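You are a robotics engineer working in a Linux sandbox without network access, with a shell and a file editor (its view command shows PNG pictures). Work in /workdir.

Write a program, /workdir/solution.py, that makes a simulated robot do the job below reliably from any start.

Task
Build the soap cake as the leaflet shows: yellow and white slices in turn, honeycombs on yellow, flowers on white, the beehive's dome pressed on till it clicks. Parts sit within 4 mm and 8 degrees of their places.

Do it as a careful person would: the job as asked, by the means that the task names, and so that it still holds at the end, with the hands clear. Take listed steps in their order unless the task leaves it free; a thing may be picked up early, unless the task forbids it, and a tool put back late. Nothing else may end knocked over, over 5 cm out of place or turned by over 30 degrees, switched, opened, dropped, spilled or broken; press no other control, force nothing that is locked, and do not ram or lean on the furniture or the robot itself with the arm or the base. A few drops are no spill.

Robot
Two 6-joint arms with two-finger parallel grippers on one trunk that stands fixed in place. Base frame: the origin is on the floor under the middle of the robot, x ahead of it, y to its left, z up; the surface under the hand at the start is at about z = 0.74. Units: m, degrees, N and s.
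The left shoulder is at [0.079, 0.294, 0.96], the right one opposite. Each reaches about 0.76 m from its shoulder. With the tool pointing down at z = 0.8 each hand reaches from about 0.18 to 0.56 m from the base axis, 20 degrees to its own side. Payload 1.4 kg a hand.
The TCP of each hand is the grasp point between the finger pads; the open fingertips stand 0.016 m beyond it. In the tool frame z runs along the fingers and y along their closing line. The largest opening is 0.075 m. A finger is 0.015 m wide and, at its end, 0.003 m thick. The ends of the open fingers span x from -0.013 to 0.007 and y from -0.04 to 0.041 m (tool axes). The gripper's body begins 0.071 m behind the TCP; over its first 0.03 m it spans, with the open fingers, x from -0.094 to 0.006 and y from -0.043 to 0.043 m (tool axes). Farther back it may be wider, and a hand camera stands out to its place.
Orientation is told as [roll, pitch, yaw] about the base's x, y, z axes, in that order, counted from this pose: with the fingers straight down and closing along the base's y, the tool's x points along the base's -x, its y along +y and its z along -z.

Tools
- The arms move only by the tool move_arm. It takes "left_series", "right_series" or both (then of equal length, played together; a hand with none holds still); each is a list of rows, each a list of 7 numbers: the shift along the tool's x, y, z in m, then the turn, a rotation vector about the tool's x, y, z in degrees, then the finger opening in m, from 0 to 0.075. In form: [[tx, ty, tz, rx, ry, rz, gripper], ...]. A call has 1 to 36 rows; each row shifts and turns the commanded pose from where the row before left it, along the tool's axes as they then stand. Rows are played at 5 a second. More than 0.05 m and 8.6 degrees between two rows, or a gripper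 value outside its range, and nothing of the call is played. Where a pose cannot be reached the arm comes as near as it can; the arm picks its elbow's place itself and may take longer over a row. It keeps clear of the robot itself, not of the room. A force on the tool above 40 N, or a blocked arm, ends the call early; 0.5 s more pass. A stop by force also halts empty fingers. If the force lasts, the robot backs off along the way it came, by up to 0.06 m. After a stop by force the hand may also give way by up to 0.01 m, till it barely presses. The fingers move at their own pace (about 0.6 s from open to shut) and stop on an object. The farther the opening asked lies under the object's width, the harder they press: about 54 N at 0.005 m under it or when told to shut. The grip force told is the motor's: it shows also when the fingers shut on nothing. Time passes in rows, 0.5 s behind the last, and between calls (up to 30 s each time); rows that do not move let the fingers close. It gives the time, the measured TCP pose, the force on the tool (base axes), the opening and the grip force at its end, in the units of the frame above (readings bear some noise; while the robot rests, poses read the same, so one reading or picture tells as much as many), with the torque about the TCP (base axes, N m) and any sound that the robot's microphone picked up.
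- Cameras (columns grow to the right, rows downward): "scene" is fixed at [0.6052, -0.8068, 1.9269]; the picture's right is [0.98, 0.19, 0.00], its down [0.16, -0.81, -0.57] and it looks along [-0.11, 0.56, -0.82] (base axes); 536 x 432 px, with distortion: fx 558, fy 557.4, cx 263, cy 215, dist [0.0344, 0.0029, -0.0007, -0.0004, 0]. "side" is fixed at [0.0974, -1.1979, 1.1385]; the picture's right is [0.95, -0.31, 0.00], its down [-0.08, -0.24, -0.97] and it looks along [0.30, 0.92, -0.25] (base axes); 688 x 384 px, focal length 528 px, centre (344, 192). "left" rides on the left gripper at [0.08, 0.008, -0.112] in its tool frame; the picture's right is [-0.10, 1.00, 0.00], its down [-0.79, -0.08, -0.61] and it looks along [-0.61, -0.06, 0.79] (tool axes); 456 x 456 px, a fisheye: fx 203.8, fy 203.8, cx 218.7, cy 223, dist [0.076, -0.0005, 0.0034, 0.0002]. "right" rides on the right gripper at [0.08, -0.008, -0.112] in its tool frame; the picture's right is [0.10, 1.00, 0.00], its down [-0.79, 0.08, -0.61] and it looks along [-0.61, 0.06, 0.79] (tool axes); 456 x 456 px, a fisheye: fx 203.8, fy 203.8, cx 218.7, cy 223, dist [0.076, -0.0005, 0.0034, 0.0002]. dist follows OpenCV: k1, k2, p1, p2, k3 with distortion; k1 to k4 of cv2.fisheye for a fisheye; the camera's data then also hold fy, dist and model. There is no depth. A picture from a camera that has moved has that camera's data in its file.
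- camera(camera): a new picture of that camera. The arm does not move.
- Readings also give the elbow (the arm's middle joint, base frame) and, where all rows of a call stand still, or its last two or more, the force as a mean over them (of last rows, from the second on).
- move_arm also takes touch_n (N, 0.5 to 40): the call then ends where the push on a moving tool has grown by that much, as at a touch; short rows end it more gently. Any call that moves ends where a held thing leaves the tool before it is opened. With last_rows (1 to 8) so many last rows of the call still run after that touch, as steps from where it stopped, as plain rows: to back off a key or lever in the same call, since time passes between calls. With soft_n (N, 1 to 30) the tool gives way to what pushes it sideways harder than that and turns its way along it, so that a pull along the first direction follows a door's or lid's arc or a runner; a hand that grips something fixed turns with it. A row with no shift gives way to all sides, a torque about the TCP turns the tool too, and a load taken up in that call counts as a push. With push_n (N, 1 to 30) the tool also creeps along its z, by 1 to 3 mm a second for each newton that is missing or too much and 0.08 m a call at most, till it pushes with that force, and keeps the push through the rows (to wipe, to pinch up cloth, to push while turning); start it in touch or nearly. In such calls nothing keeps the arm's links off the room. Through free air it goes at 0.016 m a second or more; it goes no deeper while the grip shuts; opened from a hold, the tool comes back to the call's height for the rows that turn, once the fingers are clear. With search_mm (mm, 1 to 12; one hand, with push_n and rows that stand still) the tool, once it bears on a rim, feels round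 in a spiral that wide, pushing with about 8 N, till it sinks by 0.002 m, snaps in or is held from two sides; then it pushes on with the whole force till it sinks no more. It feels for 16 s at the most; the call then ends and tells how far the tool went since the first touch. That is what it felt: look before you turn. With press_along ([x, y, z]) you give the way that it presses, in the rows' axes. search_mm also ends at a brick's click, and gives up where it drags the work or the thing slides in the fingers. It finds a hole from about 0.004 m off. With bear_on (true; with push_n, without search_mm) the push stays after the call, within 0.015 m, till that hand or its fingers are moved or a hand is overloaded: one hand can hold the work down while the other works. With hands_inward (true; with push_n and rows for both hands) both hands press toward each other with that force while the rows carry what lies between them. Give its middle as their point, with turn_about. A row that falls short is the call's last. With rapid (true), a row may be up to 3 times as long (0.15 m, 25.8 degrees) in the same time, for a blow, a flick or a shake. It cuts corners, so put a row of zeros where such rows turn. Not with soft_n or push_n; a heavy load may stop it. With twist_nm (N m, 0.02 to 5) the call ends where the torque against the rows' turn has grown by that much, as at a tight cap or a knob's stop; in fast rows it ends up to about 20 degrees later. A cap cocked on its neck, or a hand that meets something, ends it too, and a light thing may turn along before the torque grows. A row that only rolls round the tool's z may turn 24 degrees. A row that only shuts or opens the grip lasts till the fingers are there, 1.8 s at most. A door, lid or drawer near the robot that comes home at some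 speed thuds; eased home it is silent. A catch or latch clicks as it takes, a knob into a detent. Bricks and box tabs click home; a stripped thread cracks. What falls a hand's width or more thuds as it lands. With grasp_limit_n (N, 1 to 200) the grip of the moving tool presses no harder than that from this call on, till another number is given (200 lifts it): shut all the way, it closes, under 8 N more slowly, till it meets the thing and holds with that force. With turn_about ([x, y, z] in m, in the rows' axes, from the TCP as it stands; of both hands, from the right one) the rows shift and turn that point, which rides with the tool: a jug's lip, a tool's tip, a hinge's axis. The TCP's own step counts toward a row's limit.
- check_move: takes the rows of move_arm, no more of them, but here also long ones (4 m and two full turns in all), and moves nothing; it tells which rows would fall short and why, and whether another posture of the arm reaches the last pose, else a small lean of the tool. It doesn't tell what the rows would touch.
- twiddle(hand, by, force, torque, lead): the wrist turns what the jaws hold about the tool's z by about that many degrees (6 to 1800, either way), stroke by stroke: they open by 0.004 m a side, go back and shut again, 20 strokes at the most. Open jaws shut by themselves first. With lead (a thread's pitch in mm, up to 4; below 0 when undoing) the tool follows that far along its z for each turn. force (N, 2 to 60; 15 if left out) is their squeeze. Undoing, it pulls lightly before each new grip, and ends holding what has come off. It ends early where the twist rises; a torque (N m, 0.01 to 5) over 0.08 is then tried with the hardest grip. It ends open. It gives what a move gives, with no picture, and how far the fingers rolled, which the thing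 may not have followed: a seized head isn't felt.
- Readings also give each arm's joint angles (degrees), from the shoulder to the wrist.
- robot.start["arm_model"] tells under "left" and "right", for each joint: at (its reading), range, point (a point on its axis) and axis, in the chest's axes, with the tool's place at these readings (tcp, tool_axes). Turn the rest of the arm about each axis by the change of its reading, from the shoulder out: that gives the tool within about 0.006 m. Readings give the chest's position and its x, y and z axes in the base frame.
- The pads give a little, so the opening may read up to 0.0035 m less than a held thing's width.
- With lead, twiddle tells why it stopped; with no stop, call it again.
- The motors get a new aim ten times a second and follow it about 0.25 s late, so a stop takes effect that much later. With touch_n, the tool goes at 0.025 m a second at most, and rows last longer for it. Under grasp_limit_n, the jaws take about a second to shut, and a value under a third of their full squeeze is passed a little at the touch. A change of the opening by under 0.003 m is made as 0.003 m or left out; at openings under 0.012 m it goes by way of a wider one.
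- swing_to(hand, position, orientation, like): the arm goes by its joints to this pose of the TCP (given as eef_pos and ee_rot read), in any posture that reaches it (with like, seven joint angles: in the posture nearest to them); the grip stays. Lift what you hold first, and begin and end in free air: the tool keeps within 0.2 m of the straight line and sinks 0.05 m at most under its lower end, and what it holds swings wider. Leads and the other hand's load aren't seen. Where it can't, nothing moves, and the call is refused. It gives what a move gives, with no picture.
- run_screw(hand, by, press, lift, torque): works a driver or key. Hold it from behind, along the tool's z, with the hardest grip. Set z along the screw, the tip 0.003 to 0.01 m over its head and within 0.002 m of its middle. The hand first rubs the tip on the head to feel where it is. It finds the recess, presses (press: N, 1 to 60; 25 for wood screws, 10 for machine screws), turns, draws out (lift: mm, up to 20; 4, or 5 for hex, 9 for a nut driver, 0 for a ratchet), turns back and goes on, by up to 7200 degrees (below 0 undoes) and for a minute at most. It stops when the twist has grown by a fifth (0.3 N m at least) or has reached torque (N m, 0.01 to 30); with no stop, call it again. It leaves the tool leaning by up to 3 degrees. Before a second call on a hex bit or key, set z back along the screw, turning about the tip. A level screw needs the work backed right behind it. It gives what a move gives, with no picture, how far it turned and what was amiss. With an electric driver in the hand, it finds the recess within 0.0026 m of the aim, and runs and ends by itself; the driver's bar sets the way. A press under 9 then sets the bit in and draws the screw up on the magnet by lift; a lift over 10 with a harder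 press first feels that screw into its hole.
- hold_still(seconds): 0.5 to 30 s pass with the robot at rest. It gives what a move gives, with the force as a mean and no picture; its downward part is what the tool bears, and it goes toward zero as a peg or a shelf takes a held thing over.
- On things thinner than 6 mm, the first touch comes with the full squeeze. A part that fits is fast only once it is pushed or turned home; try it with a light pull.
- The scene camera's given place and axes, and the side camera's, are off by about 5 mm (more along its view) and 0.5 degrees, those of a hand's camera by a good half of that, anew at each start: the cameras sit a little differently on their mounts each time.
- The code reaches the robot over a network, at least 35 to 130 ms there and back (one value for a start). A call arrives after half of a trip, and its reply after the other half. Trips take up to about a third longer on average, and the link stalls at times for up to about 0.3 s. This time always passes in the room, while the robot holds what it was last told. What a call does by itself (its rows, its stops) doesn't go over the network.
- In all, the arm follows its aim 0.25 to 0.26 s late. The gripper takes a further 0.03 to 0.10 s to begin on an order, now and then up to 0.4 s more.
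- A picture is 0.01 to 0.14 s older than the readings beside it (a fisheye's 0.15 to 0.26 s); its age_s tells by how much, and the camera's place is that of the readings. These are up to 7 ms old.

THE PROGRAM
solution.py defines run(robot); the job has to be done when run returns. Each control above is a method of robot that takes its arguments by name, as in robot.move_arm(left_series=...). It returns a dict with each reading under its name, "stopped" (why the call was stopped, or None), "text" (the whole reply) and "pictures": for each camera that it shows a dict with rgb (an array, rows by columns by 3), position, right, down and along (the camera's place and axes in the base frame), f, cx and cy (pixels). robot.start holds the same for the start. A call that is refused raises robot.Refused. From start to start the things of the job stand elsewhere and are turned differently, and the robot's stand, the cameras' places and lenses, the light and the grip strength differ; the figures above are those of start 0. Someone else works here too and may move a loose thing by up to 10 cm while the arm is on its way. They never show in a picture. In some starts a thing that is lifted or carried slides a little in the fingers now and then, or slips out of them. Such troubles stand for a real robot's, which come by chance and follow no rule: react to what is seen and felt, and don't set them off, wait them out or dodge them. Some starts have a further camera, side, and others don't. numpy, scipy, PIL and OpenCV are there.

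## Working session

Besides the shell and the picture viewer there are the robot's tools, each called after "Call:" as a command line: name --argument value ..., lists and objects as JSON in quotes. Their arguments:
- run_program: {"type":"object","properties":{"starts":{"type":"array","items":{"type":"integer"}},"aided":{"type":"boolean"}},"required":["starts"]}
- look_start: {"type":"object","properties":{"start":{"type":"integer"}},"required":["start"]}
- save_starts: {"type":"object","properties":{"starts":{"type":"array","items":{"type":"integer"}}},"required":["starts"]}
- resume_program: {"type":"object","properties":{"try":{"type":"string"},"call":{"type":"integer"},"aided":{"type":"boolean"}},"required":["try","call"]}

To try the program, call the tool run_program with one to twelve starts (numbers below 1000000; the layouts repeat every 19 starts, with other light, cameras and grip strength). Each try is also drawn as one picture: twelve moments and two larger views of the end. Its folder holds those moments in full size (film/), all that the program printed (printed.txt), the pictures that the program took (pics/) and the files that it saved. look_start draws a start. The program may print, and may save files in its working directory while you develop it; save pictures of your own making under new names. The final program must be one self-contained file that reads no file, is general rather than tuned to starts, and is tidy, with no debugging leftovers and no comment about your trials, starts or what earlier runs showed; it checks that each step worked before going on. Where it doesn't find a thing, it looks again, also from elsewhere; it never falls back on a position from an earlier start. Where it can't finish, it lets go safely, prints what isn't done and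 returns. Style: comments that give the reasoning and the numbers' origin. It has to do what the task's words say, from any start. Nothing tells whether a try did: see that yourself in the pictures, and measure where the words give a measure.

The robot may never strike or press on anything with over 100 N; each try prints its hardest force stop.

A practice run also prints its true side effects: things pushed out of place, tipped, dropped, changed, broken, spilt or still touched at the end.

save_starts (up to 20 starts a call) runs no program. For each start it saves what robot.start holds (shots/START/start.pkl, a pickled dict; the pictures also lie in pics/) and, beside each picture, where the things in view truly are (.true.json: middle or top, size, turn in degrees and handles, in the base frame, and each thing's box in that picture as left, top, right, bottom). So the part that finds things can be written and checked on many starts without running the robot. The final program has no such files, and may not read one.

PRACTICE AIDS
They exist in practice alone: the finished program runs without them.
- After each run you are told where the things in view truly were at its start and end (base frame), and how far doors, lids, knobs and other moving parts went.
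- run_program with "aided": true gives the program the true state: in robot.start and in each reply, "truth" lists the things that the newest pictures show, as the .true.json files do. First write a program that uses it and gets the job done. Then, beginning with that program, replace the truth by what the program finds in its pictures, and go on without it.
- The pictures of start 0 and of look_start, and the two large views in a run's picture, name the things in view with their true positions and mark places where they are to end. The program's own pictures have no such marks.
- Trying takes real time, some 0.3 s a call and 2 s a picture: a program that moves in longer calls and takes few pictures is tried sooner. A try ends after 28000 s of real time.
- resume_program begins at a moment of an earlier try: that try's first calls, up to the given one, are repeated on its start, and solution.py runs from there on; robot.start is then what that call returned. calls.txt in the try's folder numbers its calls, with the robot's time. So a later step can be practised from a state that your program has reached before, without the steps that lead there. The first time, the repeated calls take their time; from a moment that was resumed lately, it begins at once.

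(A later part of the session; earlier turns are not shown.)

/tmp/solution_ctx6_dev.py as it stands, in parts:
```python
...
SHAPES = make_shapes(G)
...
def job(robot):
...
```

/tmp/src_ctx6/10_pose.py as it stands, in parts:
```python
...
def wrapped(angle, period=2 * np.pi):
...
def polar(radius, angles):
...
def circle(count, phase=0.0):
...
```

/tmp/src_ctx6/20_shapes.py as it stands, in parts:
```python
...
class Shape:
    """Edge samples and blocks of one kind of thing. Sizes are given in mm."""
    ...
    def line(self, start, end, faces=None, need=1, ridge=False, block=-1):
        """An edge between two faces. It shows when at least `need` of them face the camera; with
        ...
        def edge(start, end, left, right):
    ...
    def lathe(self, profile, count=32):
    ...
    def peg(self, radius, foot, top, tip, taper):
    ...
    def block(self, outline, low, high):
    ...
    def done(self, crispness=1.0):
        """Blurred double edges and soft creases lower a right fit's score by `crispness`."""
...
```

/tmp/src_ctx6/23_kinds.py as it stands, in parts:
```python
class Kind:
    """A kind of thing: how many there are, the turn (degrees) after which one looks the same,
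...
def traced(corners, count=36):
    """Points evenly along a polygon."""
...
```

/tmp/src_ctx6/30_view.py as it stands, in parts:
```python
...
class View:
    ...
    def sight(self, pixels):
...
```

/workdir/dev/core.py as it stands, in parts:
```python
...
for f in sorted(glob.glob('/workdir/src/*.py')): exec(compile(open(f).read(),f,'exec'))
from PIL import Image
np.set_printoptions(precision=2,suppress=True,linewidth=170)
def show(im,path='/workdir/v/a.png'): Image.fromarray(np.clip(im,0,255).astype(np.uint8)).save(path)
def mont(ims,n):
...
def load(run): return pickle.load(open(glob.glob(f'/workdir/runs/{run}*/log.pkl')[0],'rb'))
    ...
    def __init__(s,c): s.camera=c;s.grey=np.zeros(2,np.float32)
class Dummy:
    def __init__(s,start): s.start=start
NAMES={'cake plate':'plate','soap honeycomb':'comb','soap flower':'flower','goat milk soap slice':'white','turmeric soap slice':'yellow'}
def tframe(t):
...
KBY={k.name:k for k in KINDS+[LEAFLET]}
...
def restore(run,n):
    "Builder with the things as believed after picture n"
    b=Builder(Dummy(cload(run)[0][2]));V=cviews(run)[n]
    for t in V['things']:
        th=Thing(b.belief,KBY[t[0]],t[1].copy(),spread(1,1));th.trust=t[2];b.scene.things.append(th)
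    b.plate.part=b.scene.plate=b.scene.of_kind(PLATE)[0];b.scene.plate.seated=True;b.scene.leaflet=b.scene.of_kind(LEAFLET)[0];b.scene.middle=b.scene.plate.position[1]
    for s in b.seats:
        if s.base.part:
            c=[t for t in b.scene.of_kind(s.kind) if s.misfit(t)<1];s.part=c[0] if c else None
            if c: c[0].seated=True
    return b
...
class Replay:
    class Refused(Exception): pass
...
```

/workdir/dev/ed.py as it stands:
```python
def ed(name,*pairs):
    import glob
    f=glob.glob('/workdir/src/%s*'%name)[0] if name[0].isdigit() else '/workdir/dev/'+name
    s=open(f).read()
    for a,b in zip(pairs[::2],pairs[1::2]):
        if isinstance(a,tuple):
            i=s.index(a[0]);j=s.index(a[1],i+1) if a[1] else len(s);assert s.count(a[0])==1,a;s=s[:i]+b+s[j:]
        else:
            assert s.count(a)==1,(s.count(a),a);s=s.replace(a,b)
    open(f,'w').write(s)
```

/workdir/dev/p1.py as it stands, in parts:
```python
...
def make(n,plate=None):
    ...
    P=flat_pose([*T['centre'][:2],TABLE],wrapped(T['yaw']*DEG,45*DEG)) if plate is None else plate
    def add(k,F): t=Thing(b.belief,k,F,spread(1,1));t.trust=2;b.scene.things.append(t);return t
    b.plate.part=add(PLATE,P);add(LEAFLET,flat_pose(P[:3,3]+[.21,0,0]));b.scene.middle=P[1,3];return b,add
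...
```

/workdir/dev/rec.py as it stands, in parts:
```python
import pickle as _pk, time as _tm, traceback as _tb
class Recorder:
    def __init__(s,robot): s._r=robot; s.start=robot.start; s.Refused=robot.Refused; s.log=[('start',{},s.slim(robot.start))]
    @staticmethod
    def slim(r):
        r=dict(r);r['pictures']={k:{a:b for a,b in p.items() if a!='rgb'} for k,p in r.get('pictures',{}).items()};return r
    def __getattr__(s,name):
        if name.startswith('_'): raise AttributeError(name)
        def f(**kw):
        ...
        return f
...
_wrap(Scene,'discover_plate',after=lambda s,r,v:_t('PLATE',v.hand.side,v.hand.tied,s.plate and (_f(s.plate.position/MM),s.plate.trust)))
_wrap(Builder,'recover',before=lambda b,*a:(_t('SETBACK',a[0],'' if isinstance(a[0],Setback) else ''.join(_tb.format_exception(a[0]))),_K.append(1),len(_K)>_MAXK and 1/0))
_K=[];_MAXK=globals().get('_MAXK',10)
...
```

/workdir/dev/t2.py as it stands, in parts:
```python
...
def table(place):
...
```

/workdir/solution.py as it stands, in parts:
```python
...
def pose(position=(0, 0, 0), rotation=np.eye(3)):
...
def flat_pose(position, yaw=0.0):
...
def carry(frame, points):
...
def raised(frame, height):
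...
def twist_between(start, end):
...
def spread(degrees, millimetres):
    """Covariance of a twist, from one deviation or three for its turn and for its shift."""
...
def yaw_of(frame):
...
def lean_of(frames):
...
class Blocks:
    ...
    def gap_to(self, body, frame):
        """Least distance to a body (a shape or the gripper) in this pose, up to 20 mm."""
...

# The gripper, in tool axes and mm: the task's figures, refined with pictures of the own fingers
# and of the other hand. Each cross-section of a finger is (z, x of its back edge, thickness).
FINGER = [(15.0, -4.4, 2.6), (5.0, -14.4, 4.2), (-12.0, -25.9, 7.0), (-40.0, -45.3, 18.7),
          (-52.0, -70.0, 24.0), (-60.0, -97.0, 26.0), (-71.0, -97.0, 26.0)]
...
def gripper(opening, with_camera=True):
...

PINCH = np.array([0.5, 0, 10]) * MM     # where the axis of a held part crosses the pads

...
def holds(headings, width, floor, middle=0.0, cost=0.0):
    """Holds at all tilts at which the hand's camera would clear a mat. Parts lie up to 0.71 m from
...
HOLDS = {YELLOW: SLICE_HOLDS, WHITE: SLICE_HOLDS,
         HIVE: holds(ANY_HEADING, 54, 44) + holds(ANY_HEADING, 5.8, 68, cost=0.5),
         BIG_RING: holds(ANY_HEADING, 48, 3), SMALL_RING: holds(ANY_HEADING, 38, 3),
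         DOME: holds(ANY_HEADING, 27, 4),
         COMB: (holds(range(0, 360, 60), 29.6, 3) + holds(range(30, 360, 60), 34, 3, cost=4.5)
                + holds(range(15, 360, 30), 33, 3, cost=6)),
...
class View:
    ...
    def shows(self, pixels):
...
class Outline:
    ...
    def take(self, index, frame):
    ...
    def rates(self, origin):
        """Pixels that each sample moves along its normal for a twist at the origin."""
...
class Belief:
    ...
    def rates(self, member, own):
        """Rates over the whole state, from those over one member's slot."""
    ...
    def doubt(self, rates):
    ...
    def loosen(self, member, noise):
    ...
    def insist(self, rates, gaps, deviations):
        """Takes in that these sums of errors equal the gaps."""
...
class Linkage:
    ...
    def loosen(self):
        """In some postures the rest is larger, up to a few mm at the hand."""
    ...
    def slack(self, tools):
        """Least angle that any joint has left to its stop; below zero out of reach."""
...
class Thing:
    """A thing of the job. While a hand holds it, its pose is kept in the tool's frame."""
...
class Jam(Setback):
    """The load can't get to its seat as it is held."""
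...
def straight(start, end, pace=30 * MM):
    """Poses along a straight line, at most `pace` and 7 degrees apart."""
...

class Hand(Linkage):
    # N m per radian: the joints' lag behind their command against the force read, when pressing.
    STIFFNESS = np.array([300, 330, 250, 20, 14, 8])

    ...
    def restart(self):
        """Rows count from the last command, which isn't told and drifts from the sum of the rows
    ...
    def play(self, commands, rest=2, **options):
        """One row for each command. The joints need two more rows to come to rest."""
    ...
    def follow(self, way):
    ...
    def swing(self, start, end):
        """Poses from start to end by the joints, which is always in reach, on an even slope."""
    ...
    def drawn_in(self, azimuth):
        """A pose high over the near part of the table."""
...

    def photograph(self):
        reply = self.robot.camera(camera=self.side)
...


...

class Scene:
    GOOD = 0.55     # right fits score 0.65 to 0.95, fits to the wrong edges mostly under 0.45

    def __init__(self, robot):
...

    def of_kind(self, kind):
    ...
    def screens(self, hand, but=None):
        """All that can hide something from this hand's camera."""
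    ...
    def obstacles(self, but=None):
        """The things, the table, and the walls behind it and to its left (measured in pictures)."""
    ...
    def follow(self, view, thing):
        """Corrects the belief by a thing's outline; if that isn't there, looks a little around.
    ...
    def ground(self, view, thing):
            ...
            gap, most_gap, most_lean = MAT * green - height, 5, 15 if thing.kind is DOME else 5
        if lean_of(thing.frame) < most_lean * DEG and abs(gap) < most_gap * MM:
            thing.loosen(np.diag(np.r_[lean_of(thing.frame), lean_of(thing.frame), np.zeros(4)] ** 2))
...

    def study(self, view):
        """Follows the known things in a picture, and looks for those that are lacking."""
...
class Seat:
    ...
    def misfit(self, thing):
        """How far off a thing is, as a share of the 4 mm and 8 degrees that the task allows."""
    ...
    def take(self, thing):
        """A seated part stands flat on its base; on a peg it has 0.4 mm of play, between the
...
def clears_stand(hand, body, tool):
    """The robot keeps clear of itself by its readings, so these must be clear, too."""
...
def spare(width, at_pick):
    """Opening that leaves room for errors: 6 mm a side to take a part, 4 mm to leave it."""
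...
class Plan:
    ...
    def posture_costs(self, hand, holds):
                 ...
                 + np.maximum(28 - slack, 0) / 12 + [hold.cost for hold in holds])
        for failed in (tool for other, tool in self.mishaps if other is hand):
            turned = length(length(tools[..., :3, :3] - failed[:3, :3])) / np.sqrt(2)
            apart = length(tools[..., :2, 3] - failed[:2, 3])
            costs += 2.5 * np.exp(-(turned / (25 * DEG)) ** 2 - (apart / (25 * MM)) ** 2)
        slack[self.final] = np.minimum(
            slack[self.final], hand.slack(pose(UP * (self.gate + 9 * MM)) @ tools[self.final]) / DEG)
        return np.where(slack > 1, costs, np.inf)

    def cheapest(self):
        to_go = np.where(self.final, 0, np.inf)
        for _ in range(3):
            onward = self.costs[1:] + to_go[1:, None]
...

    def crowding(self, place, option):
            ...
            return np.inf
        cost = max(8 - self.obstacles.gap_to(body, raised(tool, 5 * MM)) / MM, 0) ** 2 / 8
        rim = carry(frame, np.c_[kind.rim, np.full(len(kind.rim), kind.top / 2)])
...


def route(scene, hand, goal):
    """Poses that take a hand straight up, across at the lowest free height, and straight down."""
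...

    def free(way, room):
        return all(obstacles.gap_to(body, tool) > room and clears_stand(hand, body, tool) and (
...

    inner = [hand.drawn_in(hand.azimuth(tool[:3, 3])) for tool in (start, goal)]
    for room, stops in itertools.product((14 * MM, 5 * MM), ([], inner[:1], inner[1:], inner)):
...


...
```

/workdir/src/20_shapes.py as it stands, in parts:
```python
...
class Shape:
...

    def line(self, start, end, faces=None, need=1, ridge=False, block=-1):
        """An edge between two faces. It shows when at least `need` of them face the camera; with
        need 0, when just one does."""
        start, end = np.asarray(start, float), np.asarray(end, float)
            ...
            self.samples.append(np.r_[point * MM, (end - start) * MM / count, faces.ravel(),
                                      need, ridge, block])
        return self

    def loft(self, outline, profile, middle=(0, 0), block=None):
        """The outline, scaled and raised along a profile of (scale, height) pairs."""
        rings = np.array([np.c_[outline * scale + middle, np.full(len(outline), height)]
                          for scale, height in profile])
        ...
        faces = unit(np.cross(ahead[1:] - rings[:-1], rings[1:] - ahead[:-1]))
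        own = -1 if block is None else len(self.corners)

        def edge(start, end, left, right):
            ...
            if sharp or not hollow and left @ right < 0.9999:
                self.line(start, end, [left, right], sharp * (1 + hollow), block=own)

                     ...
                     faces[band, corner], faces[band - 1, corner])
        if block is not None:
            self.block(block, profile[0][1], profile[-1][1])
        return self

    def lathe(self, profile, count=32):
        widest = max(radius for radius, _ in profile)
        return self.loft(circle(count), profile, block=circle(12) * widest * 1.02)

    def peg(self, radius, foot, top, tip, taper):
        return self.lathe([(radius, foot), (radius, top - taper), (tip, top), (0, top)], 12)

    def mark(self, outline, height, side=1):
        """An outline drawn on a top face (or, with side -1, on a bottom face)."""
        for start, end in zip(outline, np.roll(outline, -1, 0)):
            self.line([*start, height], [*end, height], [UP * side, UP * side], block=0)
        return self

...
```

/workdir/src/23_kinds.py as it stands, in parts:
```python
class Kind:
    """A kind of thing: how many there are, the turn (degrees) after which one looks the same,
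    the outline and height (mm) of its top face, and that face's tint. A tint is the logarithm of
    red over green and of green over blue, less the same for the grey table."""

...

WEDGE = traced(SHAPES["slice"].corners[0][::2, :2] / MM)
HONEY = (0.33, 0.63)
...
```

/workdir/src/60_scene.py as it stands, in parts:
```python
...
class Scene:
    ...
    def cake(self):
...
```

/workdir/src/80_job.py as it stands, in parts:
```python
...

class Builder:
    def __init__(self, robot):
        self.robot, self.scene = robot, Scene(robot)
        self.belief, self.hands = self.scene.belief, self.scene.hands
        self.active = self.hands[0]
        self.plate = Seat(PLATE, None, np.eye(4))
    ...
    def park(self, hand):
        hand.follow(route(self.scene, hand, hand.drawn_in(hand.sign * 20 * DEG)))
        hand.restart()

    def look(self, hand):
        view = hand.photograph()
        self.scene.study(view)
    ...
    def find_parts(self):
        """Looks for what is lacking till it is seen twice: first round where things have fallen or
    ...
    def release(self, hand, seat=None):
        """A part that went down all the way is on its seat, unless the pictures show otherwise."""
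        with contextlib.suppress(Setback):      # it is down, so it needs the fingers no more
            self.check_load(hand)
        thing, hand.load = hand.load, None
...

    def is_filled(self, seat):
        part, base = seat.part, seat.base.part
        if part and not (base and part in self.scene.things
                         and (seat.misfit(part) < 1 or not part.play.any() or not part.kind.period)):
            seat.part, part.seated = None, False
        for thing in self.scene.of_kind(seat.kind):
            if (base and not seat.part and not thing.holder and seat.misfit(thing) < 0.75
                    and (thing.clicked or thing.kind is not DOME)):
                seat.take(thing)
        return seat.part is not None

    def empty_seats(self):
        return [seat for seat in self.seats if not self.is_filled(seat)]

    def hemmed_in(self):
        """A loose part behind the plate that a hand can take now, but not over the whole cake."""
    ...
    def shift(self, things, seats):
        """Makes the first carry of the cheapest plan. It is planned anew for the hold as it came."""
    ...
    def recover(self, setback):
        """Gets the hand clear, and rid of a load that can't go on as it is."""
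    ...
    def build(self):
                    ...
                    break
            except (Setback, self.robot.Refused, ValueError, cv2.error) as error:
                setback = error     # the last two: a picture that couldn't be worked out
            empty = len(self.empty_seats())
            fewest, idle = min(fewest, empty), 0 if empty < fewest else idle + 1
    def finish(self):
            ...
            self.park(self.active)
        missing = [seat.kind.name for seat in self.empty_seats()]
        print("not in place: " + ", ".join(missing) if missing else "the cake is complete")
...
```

```bash
cd /workdir; cat > src/00_head.py <<'E'
"""Builds the soap cake: yellow and white slices in turn, the beehive with its dome clicked on,
then honeycombs on the yellow slices and flowers on the white ones, in the leaflet's order.

The pegs leave about 1.5 mm of room, but the arms are read several degrees wrong. So nothing rests
on the readings alone. The shape of each thing is laid over the hand cameras' pictures, and one
Kalman filter learns from that where the things are, how a held part sits in the fingers, and how
each arm is off. Every step is chosen anew from that belief, so a part that has slipped or has been
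moved is simply looked for and fetched again.
"""
import contextlib
import copy
import functools
import itertools

import cv2
import numpy as np
from scipy.linalg import block_diag
from scipy.spatial import ConvexHull
from scipy.spatial.transform import Rotation

MM = 0.001
DEG = np.pi / 180
UP = np.array([0.0, 0.0, 1.0])
TABLE = 0.74            # height of the table top, from the task
MAT = 6 * MM            # thickness of the two green mats, measured in pictures
OPEN = 0.075            # widest opening of the fingers, from the task


E
cat > src/22_parts.py <<'E'
# ---------------------------------------------------------------------------------------------
# The things of the job. Their sizes (mm) are measured by fitting them to close pictures. Each has
# its origin at its foot, under its peg or hole.
# ---------------------------------------------------------------------------------------------

BORE = circle(12) * 3.45    # the hole by which rings, honeycombs and flowers go on a peg
# A slice seen from above: from its narrow end to its arc, 85 mm from the middle of the cake.
WEDGE = np.vstack([[-30.9, -10.05],
                   polar(85, np.linspace(-1, 1, 9) * np.arcsin(30.4 / 85)) - [61.1, 0],
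                   [-30.9, 10.05]])


def slab(height):
    return [(0, 0), (1, 0), (1, height), (0, height)]


def pillow(radius, low, high, inward, upward):
    """Profile of a disc whose two edges are rounded by so much."""
    arc = polar(1.0, np.linspace(0, np.pi / 2, 4)) * [inward, upward] - [inward, upward]
    return [(0, low), *(arc[::-1] * [1, -1] + [radius, low]), *(arc + [radius, high]), (0, high)]


def plate_shape():
    """A dish with a low rim, a peg for the hive, and eight gold ribs between the slices' places."""
    shape = Shape().block(circle(12) * 102, 0, 14)
    shape.loft(circle(96), [(0, 0), (100.4, 0), (100.9, 19), (88.8, 19), (88.8, 14), (0, 14)], own=0)
    shape.peg(5.08, 14, 24.3, 3.17, 6)
    for way in circle(8, np.pi / 8):
        shape.line([*way * 39, 15.8], [*way * 86, 15.8], ridge=True, own=0)
    for one, other in zip(circle(12), np.roll(circle(12), 1, 0)):
        shape.block([one * 92, one * 103, other * 92, other * 103], 14, 19)
    return shape.done(0.88)


def slice_shape():
    shape = Shape().block(WEDGE, 0, 40.4).loft(WEDGE, slab(40.4), own=0)
    return shape.peg(3.1, 40.4, 54, 1.65, 3).done()


def hive_shape():
    """Four tiers, and the long peg that takes the rings and the dome."""
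    shape = Shape()
    for low in (0, 15, 30, 45):
        shape.lathe(pillow(26.6, low, low + 15, 2.0, 4.7))
    return shape.peg(3.1, 60, 96.8, 1.9, 3).done(0.78)


def ring_shape(radius, inward, upward):
    return Shape().lathe(pillow(radius, 0, 14, inward, upward)).mark(BORE, 14).done()


def dome_shape():
    cap = polar(1.0, np.linspace(0, np.pi / 2, 8)) * [13.5, 11.9] + [0, 8.2]
    return Shape().lathe([(0, 0), (11.1, 0), (13.05, 2.5), *cap]).done()


def comb_shape():
    """A hexagon with six shallow cells in its top."""
    shape = Shape().block(circle(6) * 17, 0, 13.8).loft(circle(6) * 17, slab(13.8), own=0)
    for way in circle(6):
        cell = way * 10.2 + circle(6) * 4.1
        for start, end, outward in zip(cell, np.roll(cell, -1, 0), circle(6, np.pi / 6)):
            for side, height in ((1, 13.8), (-1, 12.75)):
                shape.line([*start, height], [*end, height], [UP, [*outward * side, 0]], 2, own=0)
    return shape.mark(BORE, 13.8).done()


def flower_shape():
    """Eight round petals of 4.9 mm radius, with their middles 11.4 mm out."""
    angles = np.arange(48) * np.pi / 24
    along, aside = polar(11.4, wrapped(angles, np.pi / 4)).T
    outline = polar(along + np.sqrt(4.9 ** 2 - aside ** 2), angles)
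    shape = Shape().block(circle(8) * 17, 0, 13)
    shape.loft(outline, [(0, 0), (1, 0), (1, 11.4), (0.91, 13), (0, 13)], own=0)
    return shape.mark(BORE, 13).done(0.8)


def leaflet_shape():
    """A board that leans back, with its origin in the middle of its lower edge."""
    corners = np.array([(0, -210, 3), (0, 210, 3), (139, 210, 264), (139, -210, 264)], float)
    shape = Shape()
    shape.corners.append(np.vstack([corners, corners * [1, 1, 0]]) * MM)
    for start, end in zip(corners, np.roll(corners, 1, 0)):
        shape.line(start, end, own=0)
    return shape.done()


E
cat > /tmp/e3.py <<'E'
import sys;sys.path.insert(0,'/workdir/dev')
from ed import ed
ed('20',"need=1, ridge=False, block=-1):","need=1, ridge=False, own=-1):",
'''        need 0, when just one does."""''','''        need 0, when just one does. The block numbered `own` can't hide it."""''',
"need, ridge, block])","need, ridge, own])",
"def loft(self, outline, profile, middle=(0, 0), block=None):","def loft(self, outline, profile, own):",
"outline * scale + middle,","outline * scale,",
"        own = -1 if block is None else len(self.corners)\n","",
"sharp * (1 + hollow), block=own)","sharp * (1 + hollow), own=own)",
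"""        if block is not None:
            self.block(block, profile[0][1], profile[-1][1])
""","",
"""        return self.loft(circle(count), profile, block=circle(12) * widest * 1.02)
""","""        self.block(circle(12) * widest * 1.02, profile[0][1], profile[-1][1])
        return self.loft(circle(count), profile, own=len(self.corners) - 1)
""",
"def mark(self, outline, height, side=1):","def mark(self, outline, height):",
"An outline drawn on a top face (or, with side -1, on a bottom face).","An outline drawn on the top face.",
"[UP * side, UP * side], block=0)","[UP, UP], own=0)",
"    def peg(self, radius, foot, top, tip, taper):\n","    def peg(self, radius, foot, top, tip, taper):\n        \"\"\"Over its last `taper` it narrows to the radius `tip`.\"\"\"\n")
ed('23',('WEDGE = traced(',"PARTS = "),'''SLICE = slice_shape()
HONEY = (0.33, 0.63)        # the tints are measured in pictures, too
PLATE = Kind("plate", 1, plate_shape(), 45, circle(64) * 89, 19, (-0.02, -0.02))
YELLOW = Kind("yellow slice", 4, SLICE, 360, traced(WEDGE), 40.4, (0.18, 0.82))
WHITE = Kind("white slice", 4, SLICE, 360, traced(WEDGE), 40.4, (0.06, 0.12))
HIVE = Kind("hive base", 1, hive_shape(), 0, circle(24) * 25, 60, HONEY)
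BIG_RING = Kind("big ring", 1, ring_shape(23.7, 2.3, 4.8), 0, circle(24) * 23, 14, HONEY)
SMALL_RING = Kind("small ring", 1, ring_shape(18.6, 2.2, 4.6), 0, circle(24) * 18, 14, HONEY)
DOME = Kind("dome", 1, dome_shape(), 0, circle(24) * 13.5, 11, HONEY)
COMB = Kind("honeycomb", 4, comb_shape(), 60, circle(24) * 15.5, 13.5, (0.33, 0.38))
FLOWER = Kind("flower", 4, flower_shape(), 45, circle(24) * 15, 13, (0.49, -0.09))
LEAFLET = Kind("leaflet", 1, leaflet_shape(), 360, circle(24) * 10, 260, (0.03, 0.05))
''',
'''the turn (degrees) after which one looks the same,
    the outline and height (mm) of its top face, and that face's tint. A tint is the logarithm of
    red over green and of green over blue, less the same for the grey table."""''',
'''the turn (degrees) after which one looks the same (0:
    it is round), the outline and height (mm) of its top face, and that face's tint. A tint is the
    logarithm of red over green and of green over blue, less the same for the grey table."""''')
SH="SHAPES=dict(plate=PLATE.shape,slice=SLICE,comb=COMB.shape,flower=FLOWER.shape,big=BIG_RING.shape,small=SMALL_RING.shape,hive=HIVE.shape,dome=DOME.shape,leaflet=LEAFLET.shape)\n"
ed('core.py',"from PIL import Image\n","from PIL import Image\nG=dict(sx0=-30.9,sx1=23.9)\n"+SH)
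ed('rec.py',"class Recorder:",SH+"class Recorder:")
E
python /tmp/e3.py; python - <<'E'
import sys;sys.path.insert(0,'dev')
from core import *
O=pickle.load(open('/tmp/shapes_old.pkl','rb'))
for k,s in SHAPES.items():
    N=(s.points,s.steps,s.left,s.right,s.need,s.ridge,s.own,s.blocks.planes,s.crispness)
    print(k,[np.shape(a)==np.shape(b) and np.allclose(np.asarray(a,float),np.asarray(b,float),atol=2e-6) for a,b in zip(N,O[k])])
E
awk 'length>100{print FILENAME": "FNR": "$0}' src/*.py
```

```text
plate [True, True, True, True, True, True, True, True, True]
slice [True, True, True, True, True, True, True, True, True]
comb [True, True, True, True, True, True, True, True, True]
flower [True, True, True, True, True, True, True, True, True]
big [True, True, True, True, True, True, True, True, True]
small [True, True, True, True, True, True, True, True, True]
hive [True, True, True, True, True, True, True, True, True]
dome [True, True, True, True, True, True, True, True, True]
leaflet [True, True, True, True, True, True, True, True, True]
src/22_parts.py: 26:     shape.loft(circle(96), [(0, 0), (100.4, 0), (100.9, 19), (88.8, 19), (88.8, 14), (0, 14)], own=0)
src/25_holds.py: 20:     ways = [(tilt, 0, 0) for tilt in (*range(-32, 49, 8), 52, 56, 60)] + [(54, 2.5, 0), (54, 2.5, 4)]
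src/60_scene.py: 77:                   self.belief.doubt(rates) + more, self.screens(view.hand, thing), thing.kind.period)
src/60_scene.py: 152:             thing.loosen(np.diag(np.r_[lean_of(thing.frame), lean_of(thing.frame), np.zeros(4)] ** 2))
src/60_scene.py: 154:             self.belief.insist(thing.rates()[[0, 1, 5]], twist_between(thing.frame, level)[[0, 1, 5]],
src/60_scene.py: 203:         """Kinds, with a pose on this floor and its doubt, for the top faces that a picture shows."""
src/70_plan.py: 69:     CARRY = 4.0     # cost of a carry; 1 is about 35 degrees of tilt or a joint 12 degrees from its stop
src/70_plan.py: 79:         self.costs = np.hstack([self.posture_costs(hand, HOLDS[thing.kind]) for hand in scene.hands])
src/70_plan.py: 109:             slack[self.final], hand.slack(pose(UP * (self.gate + 9 * MM)) @ tools[self.final]) / DEG)
src/70_plan.py: 130:         body, tool = gripper(round(spare(hold.width, not self.final[place]) / MM)), frame @ hold.tool
src/70_plan.py: 132:                 clears_stand(hand, body, raised(tool, height)) for height in np.arange(0, 0.13, 0.03)):
src/70_plan.py: 149:             hand.load is None or obstacles.gap_to(hand.load.kind.shape, tool @ hand.load.local) > room)
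src/80_job.py: 44:         for more, hand, tilt in itertools.product((0, 30, 60), hands or self.hands, range(-10, 46, 5)):
src/80_job.py: 93:                 found += [(seat.kind, seat.frame, spread([3, 3, 20], 2)) for seat in self.empty_seats()
src/80_job.py: 248:                          and (seat.misfit(part) < 1 or not part.play.any() or not part.kind.period)):
src/80_job.py: 277:         loose = [held] if held else [thing for thing in self.scene.of_kind(kind) if not thing.seated]
src/80_job.py: 283:         """Makes the first carry of the cheapest plan. It is planned anew for the hold as it came."""
```

```bash
cd /workdir; cat > /tmp/e4.py <<'E'
import sys;sys.path.insert(0,'/workdir/dev')
from ed import ed
ed('22',"""    shape = Shape().block(circle(12) * 102, 0, 14)
    shape.loft(circle(96), [(0, 0), (100.4, 0), (100.9, 19), (88.8, 19), (88.8, 14), (0, 14)], own=0)
""","""    profile = [(0, 0), (100.4, 0), (100.9, 19), (88.8, 19), (88.8, 14), (0, 14)]
    shape = Shape().block(circle(12) * 102, 0, 14).loft(circle(96), profile, own=0)
""")
ed('25',"    ways = [(tilt, 0, 0) for tilt in (*range(-32, 49, 8), 52, 56, 60)] + [(54, 2.5, 0), (54, 2.5, 4)]\n",
"    ways = [(tilt, 0, 0) for tilt in (*range(-32, 49, 8), 52, 56, 60)]\n    ways += [(54, 2.5, 0), (54, 2.5, 4)]\n",
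"PINCH = np.array(","""# ---------------------------------------------------------------------------------------------
# Ways to hold the parts
# ---------------------------------------------------------------------------------------------

PINCH = np.array(""")
ed('24',"""# The gripper, in tool axes and mm: the task's figures, refined with pictures of the own fingers
# and of the other hand. Each cross-section of a finger is (z, x of its back edge, thickness).
""","""# ---------------------------------------------------------------------------------------------
# The gripper, in tool axes and mm: the task's figures, refined with pictures of both hands
# ---------------------------------------------------------------------------------------------

# Each cross-section of a finger is (z, x of its back edge, thickness).
""")
ed('60',"""                  self.belief.doubt(rates) + more, self.screens(view.hand, thing), thing.kind.period)
""","""                  self.belief.doubt(rates) + more, self.screens(view.hand, thing),
                  thing.kind.period)
""",
("        if lean_of(thing.frame) < most_lean","    def study("),"""        lean, known = lean_of(thing.frame) / DEG, [0, 1, 5]     # of a twist: both leans, and height
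        if lean < most_lean and abs(gap) < most_gap * MM:
            thing.loosen(spread([lean, lean, 0], 0))
            level = flat_pose(thing.position + UP * gap, yaw_of(thing.frame))
            self.belief.insist(thing.rates()[known], twist_between(thing.frame, level)[known],
                               [0.3 * DEG, 0.3 * DEG, 0.2 * MM])

""",
'"""Kinds, with a pose on this floor and its doubt, for the top faces that a picture shows."""','"""A kind, a pose on this floor and its doubt for each top face that a picture shows."""',
"class Scene:\n",'class Scene:\n    """All things that are known, and what each picture does to them."""\n')
ed('70',"""    CARRY = 4.0     # cost of a carry; 1 is about 35 degrees of tilt or a joint 12 degrees from its stop
""","""    CARRY = 4.0     # cost of a carry; 35 degrees of tilt cost 1, as does a joint 16 from its stop
""",
"""        self.costs = np.hstack([self.posture_costs(hand, HOLDS[thing.kind]) for hand in scene.hands])
""","""        # One row for each place, the thing's own first; one column for each hand and hold.
        self.costs = np.hstack([self.posture_costs(hand, HOLDS[thing.kind])
                                for hand in scene.hands])
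""",
"""        slack[self.final] = np.minimum(
            slack[self.final], hand.slack(pose(UP * (self.gate + 9 * MM)) @ tools[self.final]) / DEG)
""","""        over_gate = pose(UP * (self.gate + 9 * MM)) @ tools[self.final]
        slack[self.final] = np.minimum(slack[self.final], hand.slack(over_gate) / DEG)
""",
"""        for failed in (tool for other, tool in self.mishaps if other is hand):
""","""        # After a failure, the next try is made another way if there is one nearly as good.
        for failed in (tool for other, tool in self.mishaps if other is hand):
""",
"    def cheapest(self):\n",'    def cheapest(self):\n        """The cost, and (place, option) for both ends of each carry."""\n',
("        body, tool = gripper(round(spare","        cost = max(8"),"""        body = gripper(round(spare(hold.width, not self.final[place]) / MM))
        tool = frame @ hold.tool
        way_down = (raised(tool, height) for height in np.arange(0, 0.13, 0.03))
        if (self.obstacles.gap_to(body, tool) < 1.5 * MM
                or not all(clears_stand(hand, body, above) for above in way_down)):
            return np.inf
""",
("    def free(way, room):","    inner = ["),"""    def clear(tool, room):
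        load = hand.load
        return (obstacles.gap_to(body, tool) > room and clears_stand(hand, body, tool)
                and (not load or obstacles.gap_to(load.kind.shape, tool @ load.local) > room))

    def free(way, room):
        return all(clear(tool, room) for one, other in zip(way, way[1:])
                   for tool in straight(one, other, 40 * MM))

""")
ed('80',"class Builder:\n",'class Builder:\n    """Knows the places of the cake, and fills them one carry at a time."""\n\n',
"        self.robot, self.scene = robot, Scene(robot)\n        self.belief, self.hands = self.scene.belief, self.scene.hands\n",
"""        self.scene = Scene(robot)
        self.hands = self.scene.hands
        # Besides the foreseen setbacks: a refused call, and a picture that can't be worked out.
        self.troubles = (Setback, robot.Refused, ValueError, cv2.error)
""",
"""        for more, hand, tilt in itertools.product((0, 30, 60), hands or self.hands, range(-10, 46, 5)):
""","""        for more, hand, tilt in itertools.product((0, 30, 60), hands or self.hands,
                                                  range(-10, 46, 5)):
""",
"""                found += [(seat.kind, seat.frame, spread([3, 3, 20], 2)) for seat in self.empty_seats()
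""","""                found += [(seat.kind, seat.frame, spread([3, 3, 20], 2))
                          for seat in self.empty_seats()
""",
("    def is_filled(","    def empty_seats"),'''    def is_filled(self, seat):
        """Gives up a part that has left its seat, and takes one that is found there. The hive's
        round parts and a slice under its topping have no way to leave."""
        part, base = seat.part, seat.base.part
        if part:
            fast = not part.kind.period or not part.play.any()
            if not (base and part in self.scene.things and (fast or seat.misfit(part) < 1)):
                seat.part, part.seated = None, False
        for thing in self.scene.of_kind(seat.kind):
            if base and not seat.part and not thing.holder and (
                    thing.clicked if thing.kind is DOME else seat.misfit(thing) < 0.75):
                seat.take(thing)
        return seat.part is not None

''',
"""        loose = [held] if held else [thing for thing in self.scene.of_kind(kind) if not thing.seated]
        if not loose:
            return self.find_parts()
        self.shift(loose, seats)
""","""        loose = [thing for thing in self.scene.of_kind(kind) if not thing.seated]
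        if not loose:
            return self.find_parts()
        self.shift([held] if held else loose, seats)
""",
'"""Makes the first carry of the cheapest plan. It is planned anew for the hold as it came."""','"""Makes the first carry of the cheapest plan, planned anew for the hold as it came."""',
"""            hand.restart()
            hand.follow(hand.swing(hand.tool, hand.drawn_in(hand.sign * 20 * DEG)))
""","""            hand.restart()
            with contextlib.suppress(Setback):      # any place high up will do to begin with
                hand.follow(hand.swing(hand.tool, hand.parked()))
""",
"route(self.scene, hand, hand.drawn_in(hand.sign * 20 * DEG))","route(self.scene, hand, hand.parked())",
"""            except (Setback, self.robot.Refused, ValueError, cv2.error) as error:
                setback = error     # the last two: a picture that couldn't be worked out
""","""            except self.troubles as error:
                setback = error
""",
("""        with contextlib.suppress(Setback):
            if self.active.load:""","        missing = "),"""        for _ in range(4):
            with contextlib.suppress(*self.troubles):
                if self.active.load or self.active.opening == 0:
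                    self.recover(Jam("the job is given up"))
                self.park(self.active)
                break
""")
ed('50',"    def photograph(self):","""    def parked(self):
        return self.drawn_in(self.sign * 20 * DEG)

    def photograph(self):""",
"class Hand(Linkage):\n",'class Hand(Linkage):\n    """One arm with its gripper, its camera and what it holds."""\n')
ed('core.py',"th=Thing(b.belief,KBY[t[0]],t[1].copy(),spread(1,1));","th=Thing(b.scene.belief,KBY[t[0]],t[1].copy(),spread(1,1));th.play=spread(1,1);")
ed('p1.py',"Thing(b.belief","Thing(b.scene.belief")
ed('rec.py',"len(_K)>_MAXK and 1/0","len(_K)==_MAXK+1 and 1/0")
E
python /tmp/e4.py; awk 'length>100{print FILENAME": "FNR": "$0}' src/*.py; grep -n "self.belief\|self.robot" src/80_job.py; ./mk.sh; python - <<'E'
import ast,re,collections
s=open('solution.py').read();t=ast.parse(s)
words=collections.Counter(re.findall(r'[A-Za-z_]\w*',s))
for n in ast.walk(t):
    if isinstance(n,(ast.FunctionDef,ast.ClassDef)) and words[n.name]<2: print('unused',n.name)
    if isinstance(n,(ast.Name,)) and isinstance(n.ctx,ast.Store) and words[n.id]<2: print('unused var',n.id,n.lineno)
    if isinstance(n,ast.Attribute) and isinstance(n.ctx,ast.Store) and words[n.attr]<2: print('unused attr',n.attr,n.lineno)
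E
cd dev; python p5.py; python p3.py 9; cat r1.py | head -20
```

```text
2071 solution.py
unused on_level
from core import *
def sreplay(run,upto,verbose=True):
    log=cload(run);sc=Scene(Dummy(log[0][2]));H={h.side:h for h in sc.hands}
    for n,(name,kw,r) in enumerate(log[:upto]):
        if name=='camera':
            h=H[kw['camera']];p={**r['pictures'][h.side],'rgb':rgb(run,n)};h.take_reading(h.told_camera(p)@inverse(h.told_mount));v=View(p,h);t=time.time();sc.study(v)
            if verbose: print(n,h.side[0],h.tied,sc.plate and (sc.plate.position/MM,sc.plate.trust),bool(sc.leaflet),' '.join(''.join(str(t.trust) for t in sc.of_kind(k)) or '-' for k in PARTS),'%.1fs'%(time.time()-t))
        elif n and 'left_eef_pos' in r:
            for h in H.values(): h.take_reply(r)
            if any(r[s+'_width']<.07 for s in H): break
    return sc
if __name__=='__main__':
    run=sys.argv[1];sc=sreplay(run,int(sys.argv[2]));T=truth0(int(run.split('start')[1])%19);E=[]
    for t in T:
        if t['name'] in KN:
            F=tframe(t);c=sc.of_kind(KN[t['name']])
            if c: b=min(c,key=lambda b:length(b.position-F[:3,3]));E.append((b.position-F[:3,3])/MM)
    print(np.array(E).round(1).tolist())Traceback (most recent call last):
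  File "/workdir/dev/p5.py", line 8, in <module>
    b,h,t=held_state('018_start39',519)
          ~~~~~~~~~~^^^^^^^^^^^^^^^^^^^
  File "/workdir/dev/p5.py", line 3, in held_state
    b=restore(run,n);V=cviews(run)[n];h=[x for x in b.hands if x.side==V['side']][0]
  File "/workdir/dev/core.py", line 98, in restore
    b=Builder(Dummy(cload(run)[0][2]));V=cviews(run)[n]
  File "/workdir/src/80_job.py", line 12, in __init__
    self.troubles = (Setback, robot.Refused, ValueError, cv2.error)
                              ^^^^^^^^^^^^^
AttributeError: 'Dummy' object has no attribute 'Refused'
Traceback (most recent call last):
  File "/workdir/dev/p3.py", line 3, in <module>
    b,add=make(n);out=[]
          ~~~~^^^
  File "/workdir/dev/p1.py", line 4, in make
    b=Builder(Dummy(start0(n)));T=[t for t in truth0(n) if t['name']=='cake plate'][0]
  File "/workdir/src/80_job.py", line 12, in __init__
    self.troubles = (Setback, robot.Refused, ValueError, cv2.error)
                              ^^^^^^^^^^^^^
AttributeError: 'Dummy' object has no attribute 'Refused'
```

```bash
cd /workdir; python - <<'E'
import sys;sys.path.insert(0,'dev')
from ed import ed
ed('core.py',"class Dummy:\n","class Dummy:\n    class Refused(Exception): pass\n")
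E
grep -n "\.sight(\|on_level" src/*.py; python - <<'E'
import sys;sys.path.insert(0,'/workdir/dev')
from ed import ed
ed('30',("    def sight(self, pixels):","    def shows("),"")
E
cd dev; python p5.py; python p3.py 9; python r1.py 018_start41 30 | tail -3 | cut -c1-420; cd ..; ./mk.sh x_none.py
```

```text
src/30_view.py:71:    def on_level(self, pixels, height):
src/30_view.py:72:        sight = self.sight(pixels)
camera over foot -1.1916547714168457 tips 1.239071514417248 tilt 55.3924232564834
inf 8
9 4 4 6 16(0.74,0.29 t52 s17) 6 6 8 15(0.72,0.38 t48 s25) 4 5 8 24(0.76,-0.32 t52 s7) 5 5 6
24 r True (array([490.94,  48.11, 739.99]), 3) True 2210 30 1 2 0 3 3121 1222 0.3s
28 l True (array([490.52,  48.74, 739.99]), 3) True 2210 31 1 2 0 3 3121 1222 0.4s
[[0.5, -6.3, 0.5], [-5.5, -9.2, 0.2], [2.1, -4.8, 0.6], [-5.0, -7.5, -0.1], [7.6, -3.6, -0.2], [1.8, -3.7, 0.8], [-1.7, -4.2, -0.8], [4.4, -3.4, -0.9], [-228.2, -147.7, 0.1], [4.3, -5.5, 0.4], [-4.7, -5.2, -0.9], [-14.7, -220.4, 5.1], [-5.7, -4.8, -1.0], [-4.7, -6.0, -0.1], [3.4, -6.0, 0.6], [-3.5, -8.5, 0.2]]
2127 solution.py
```

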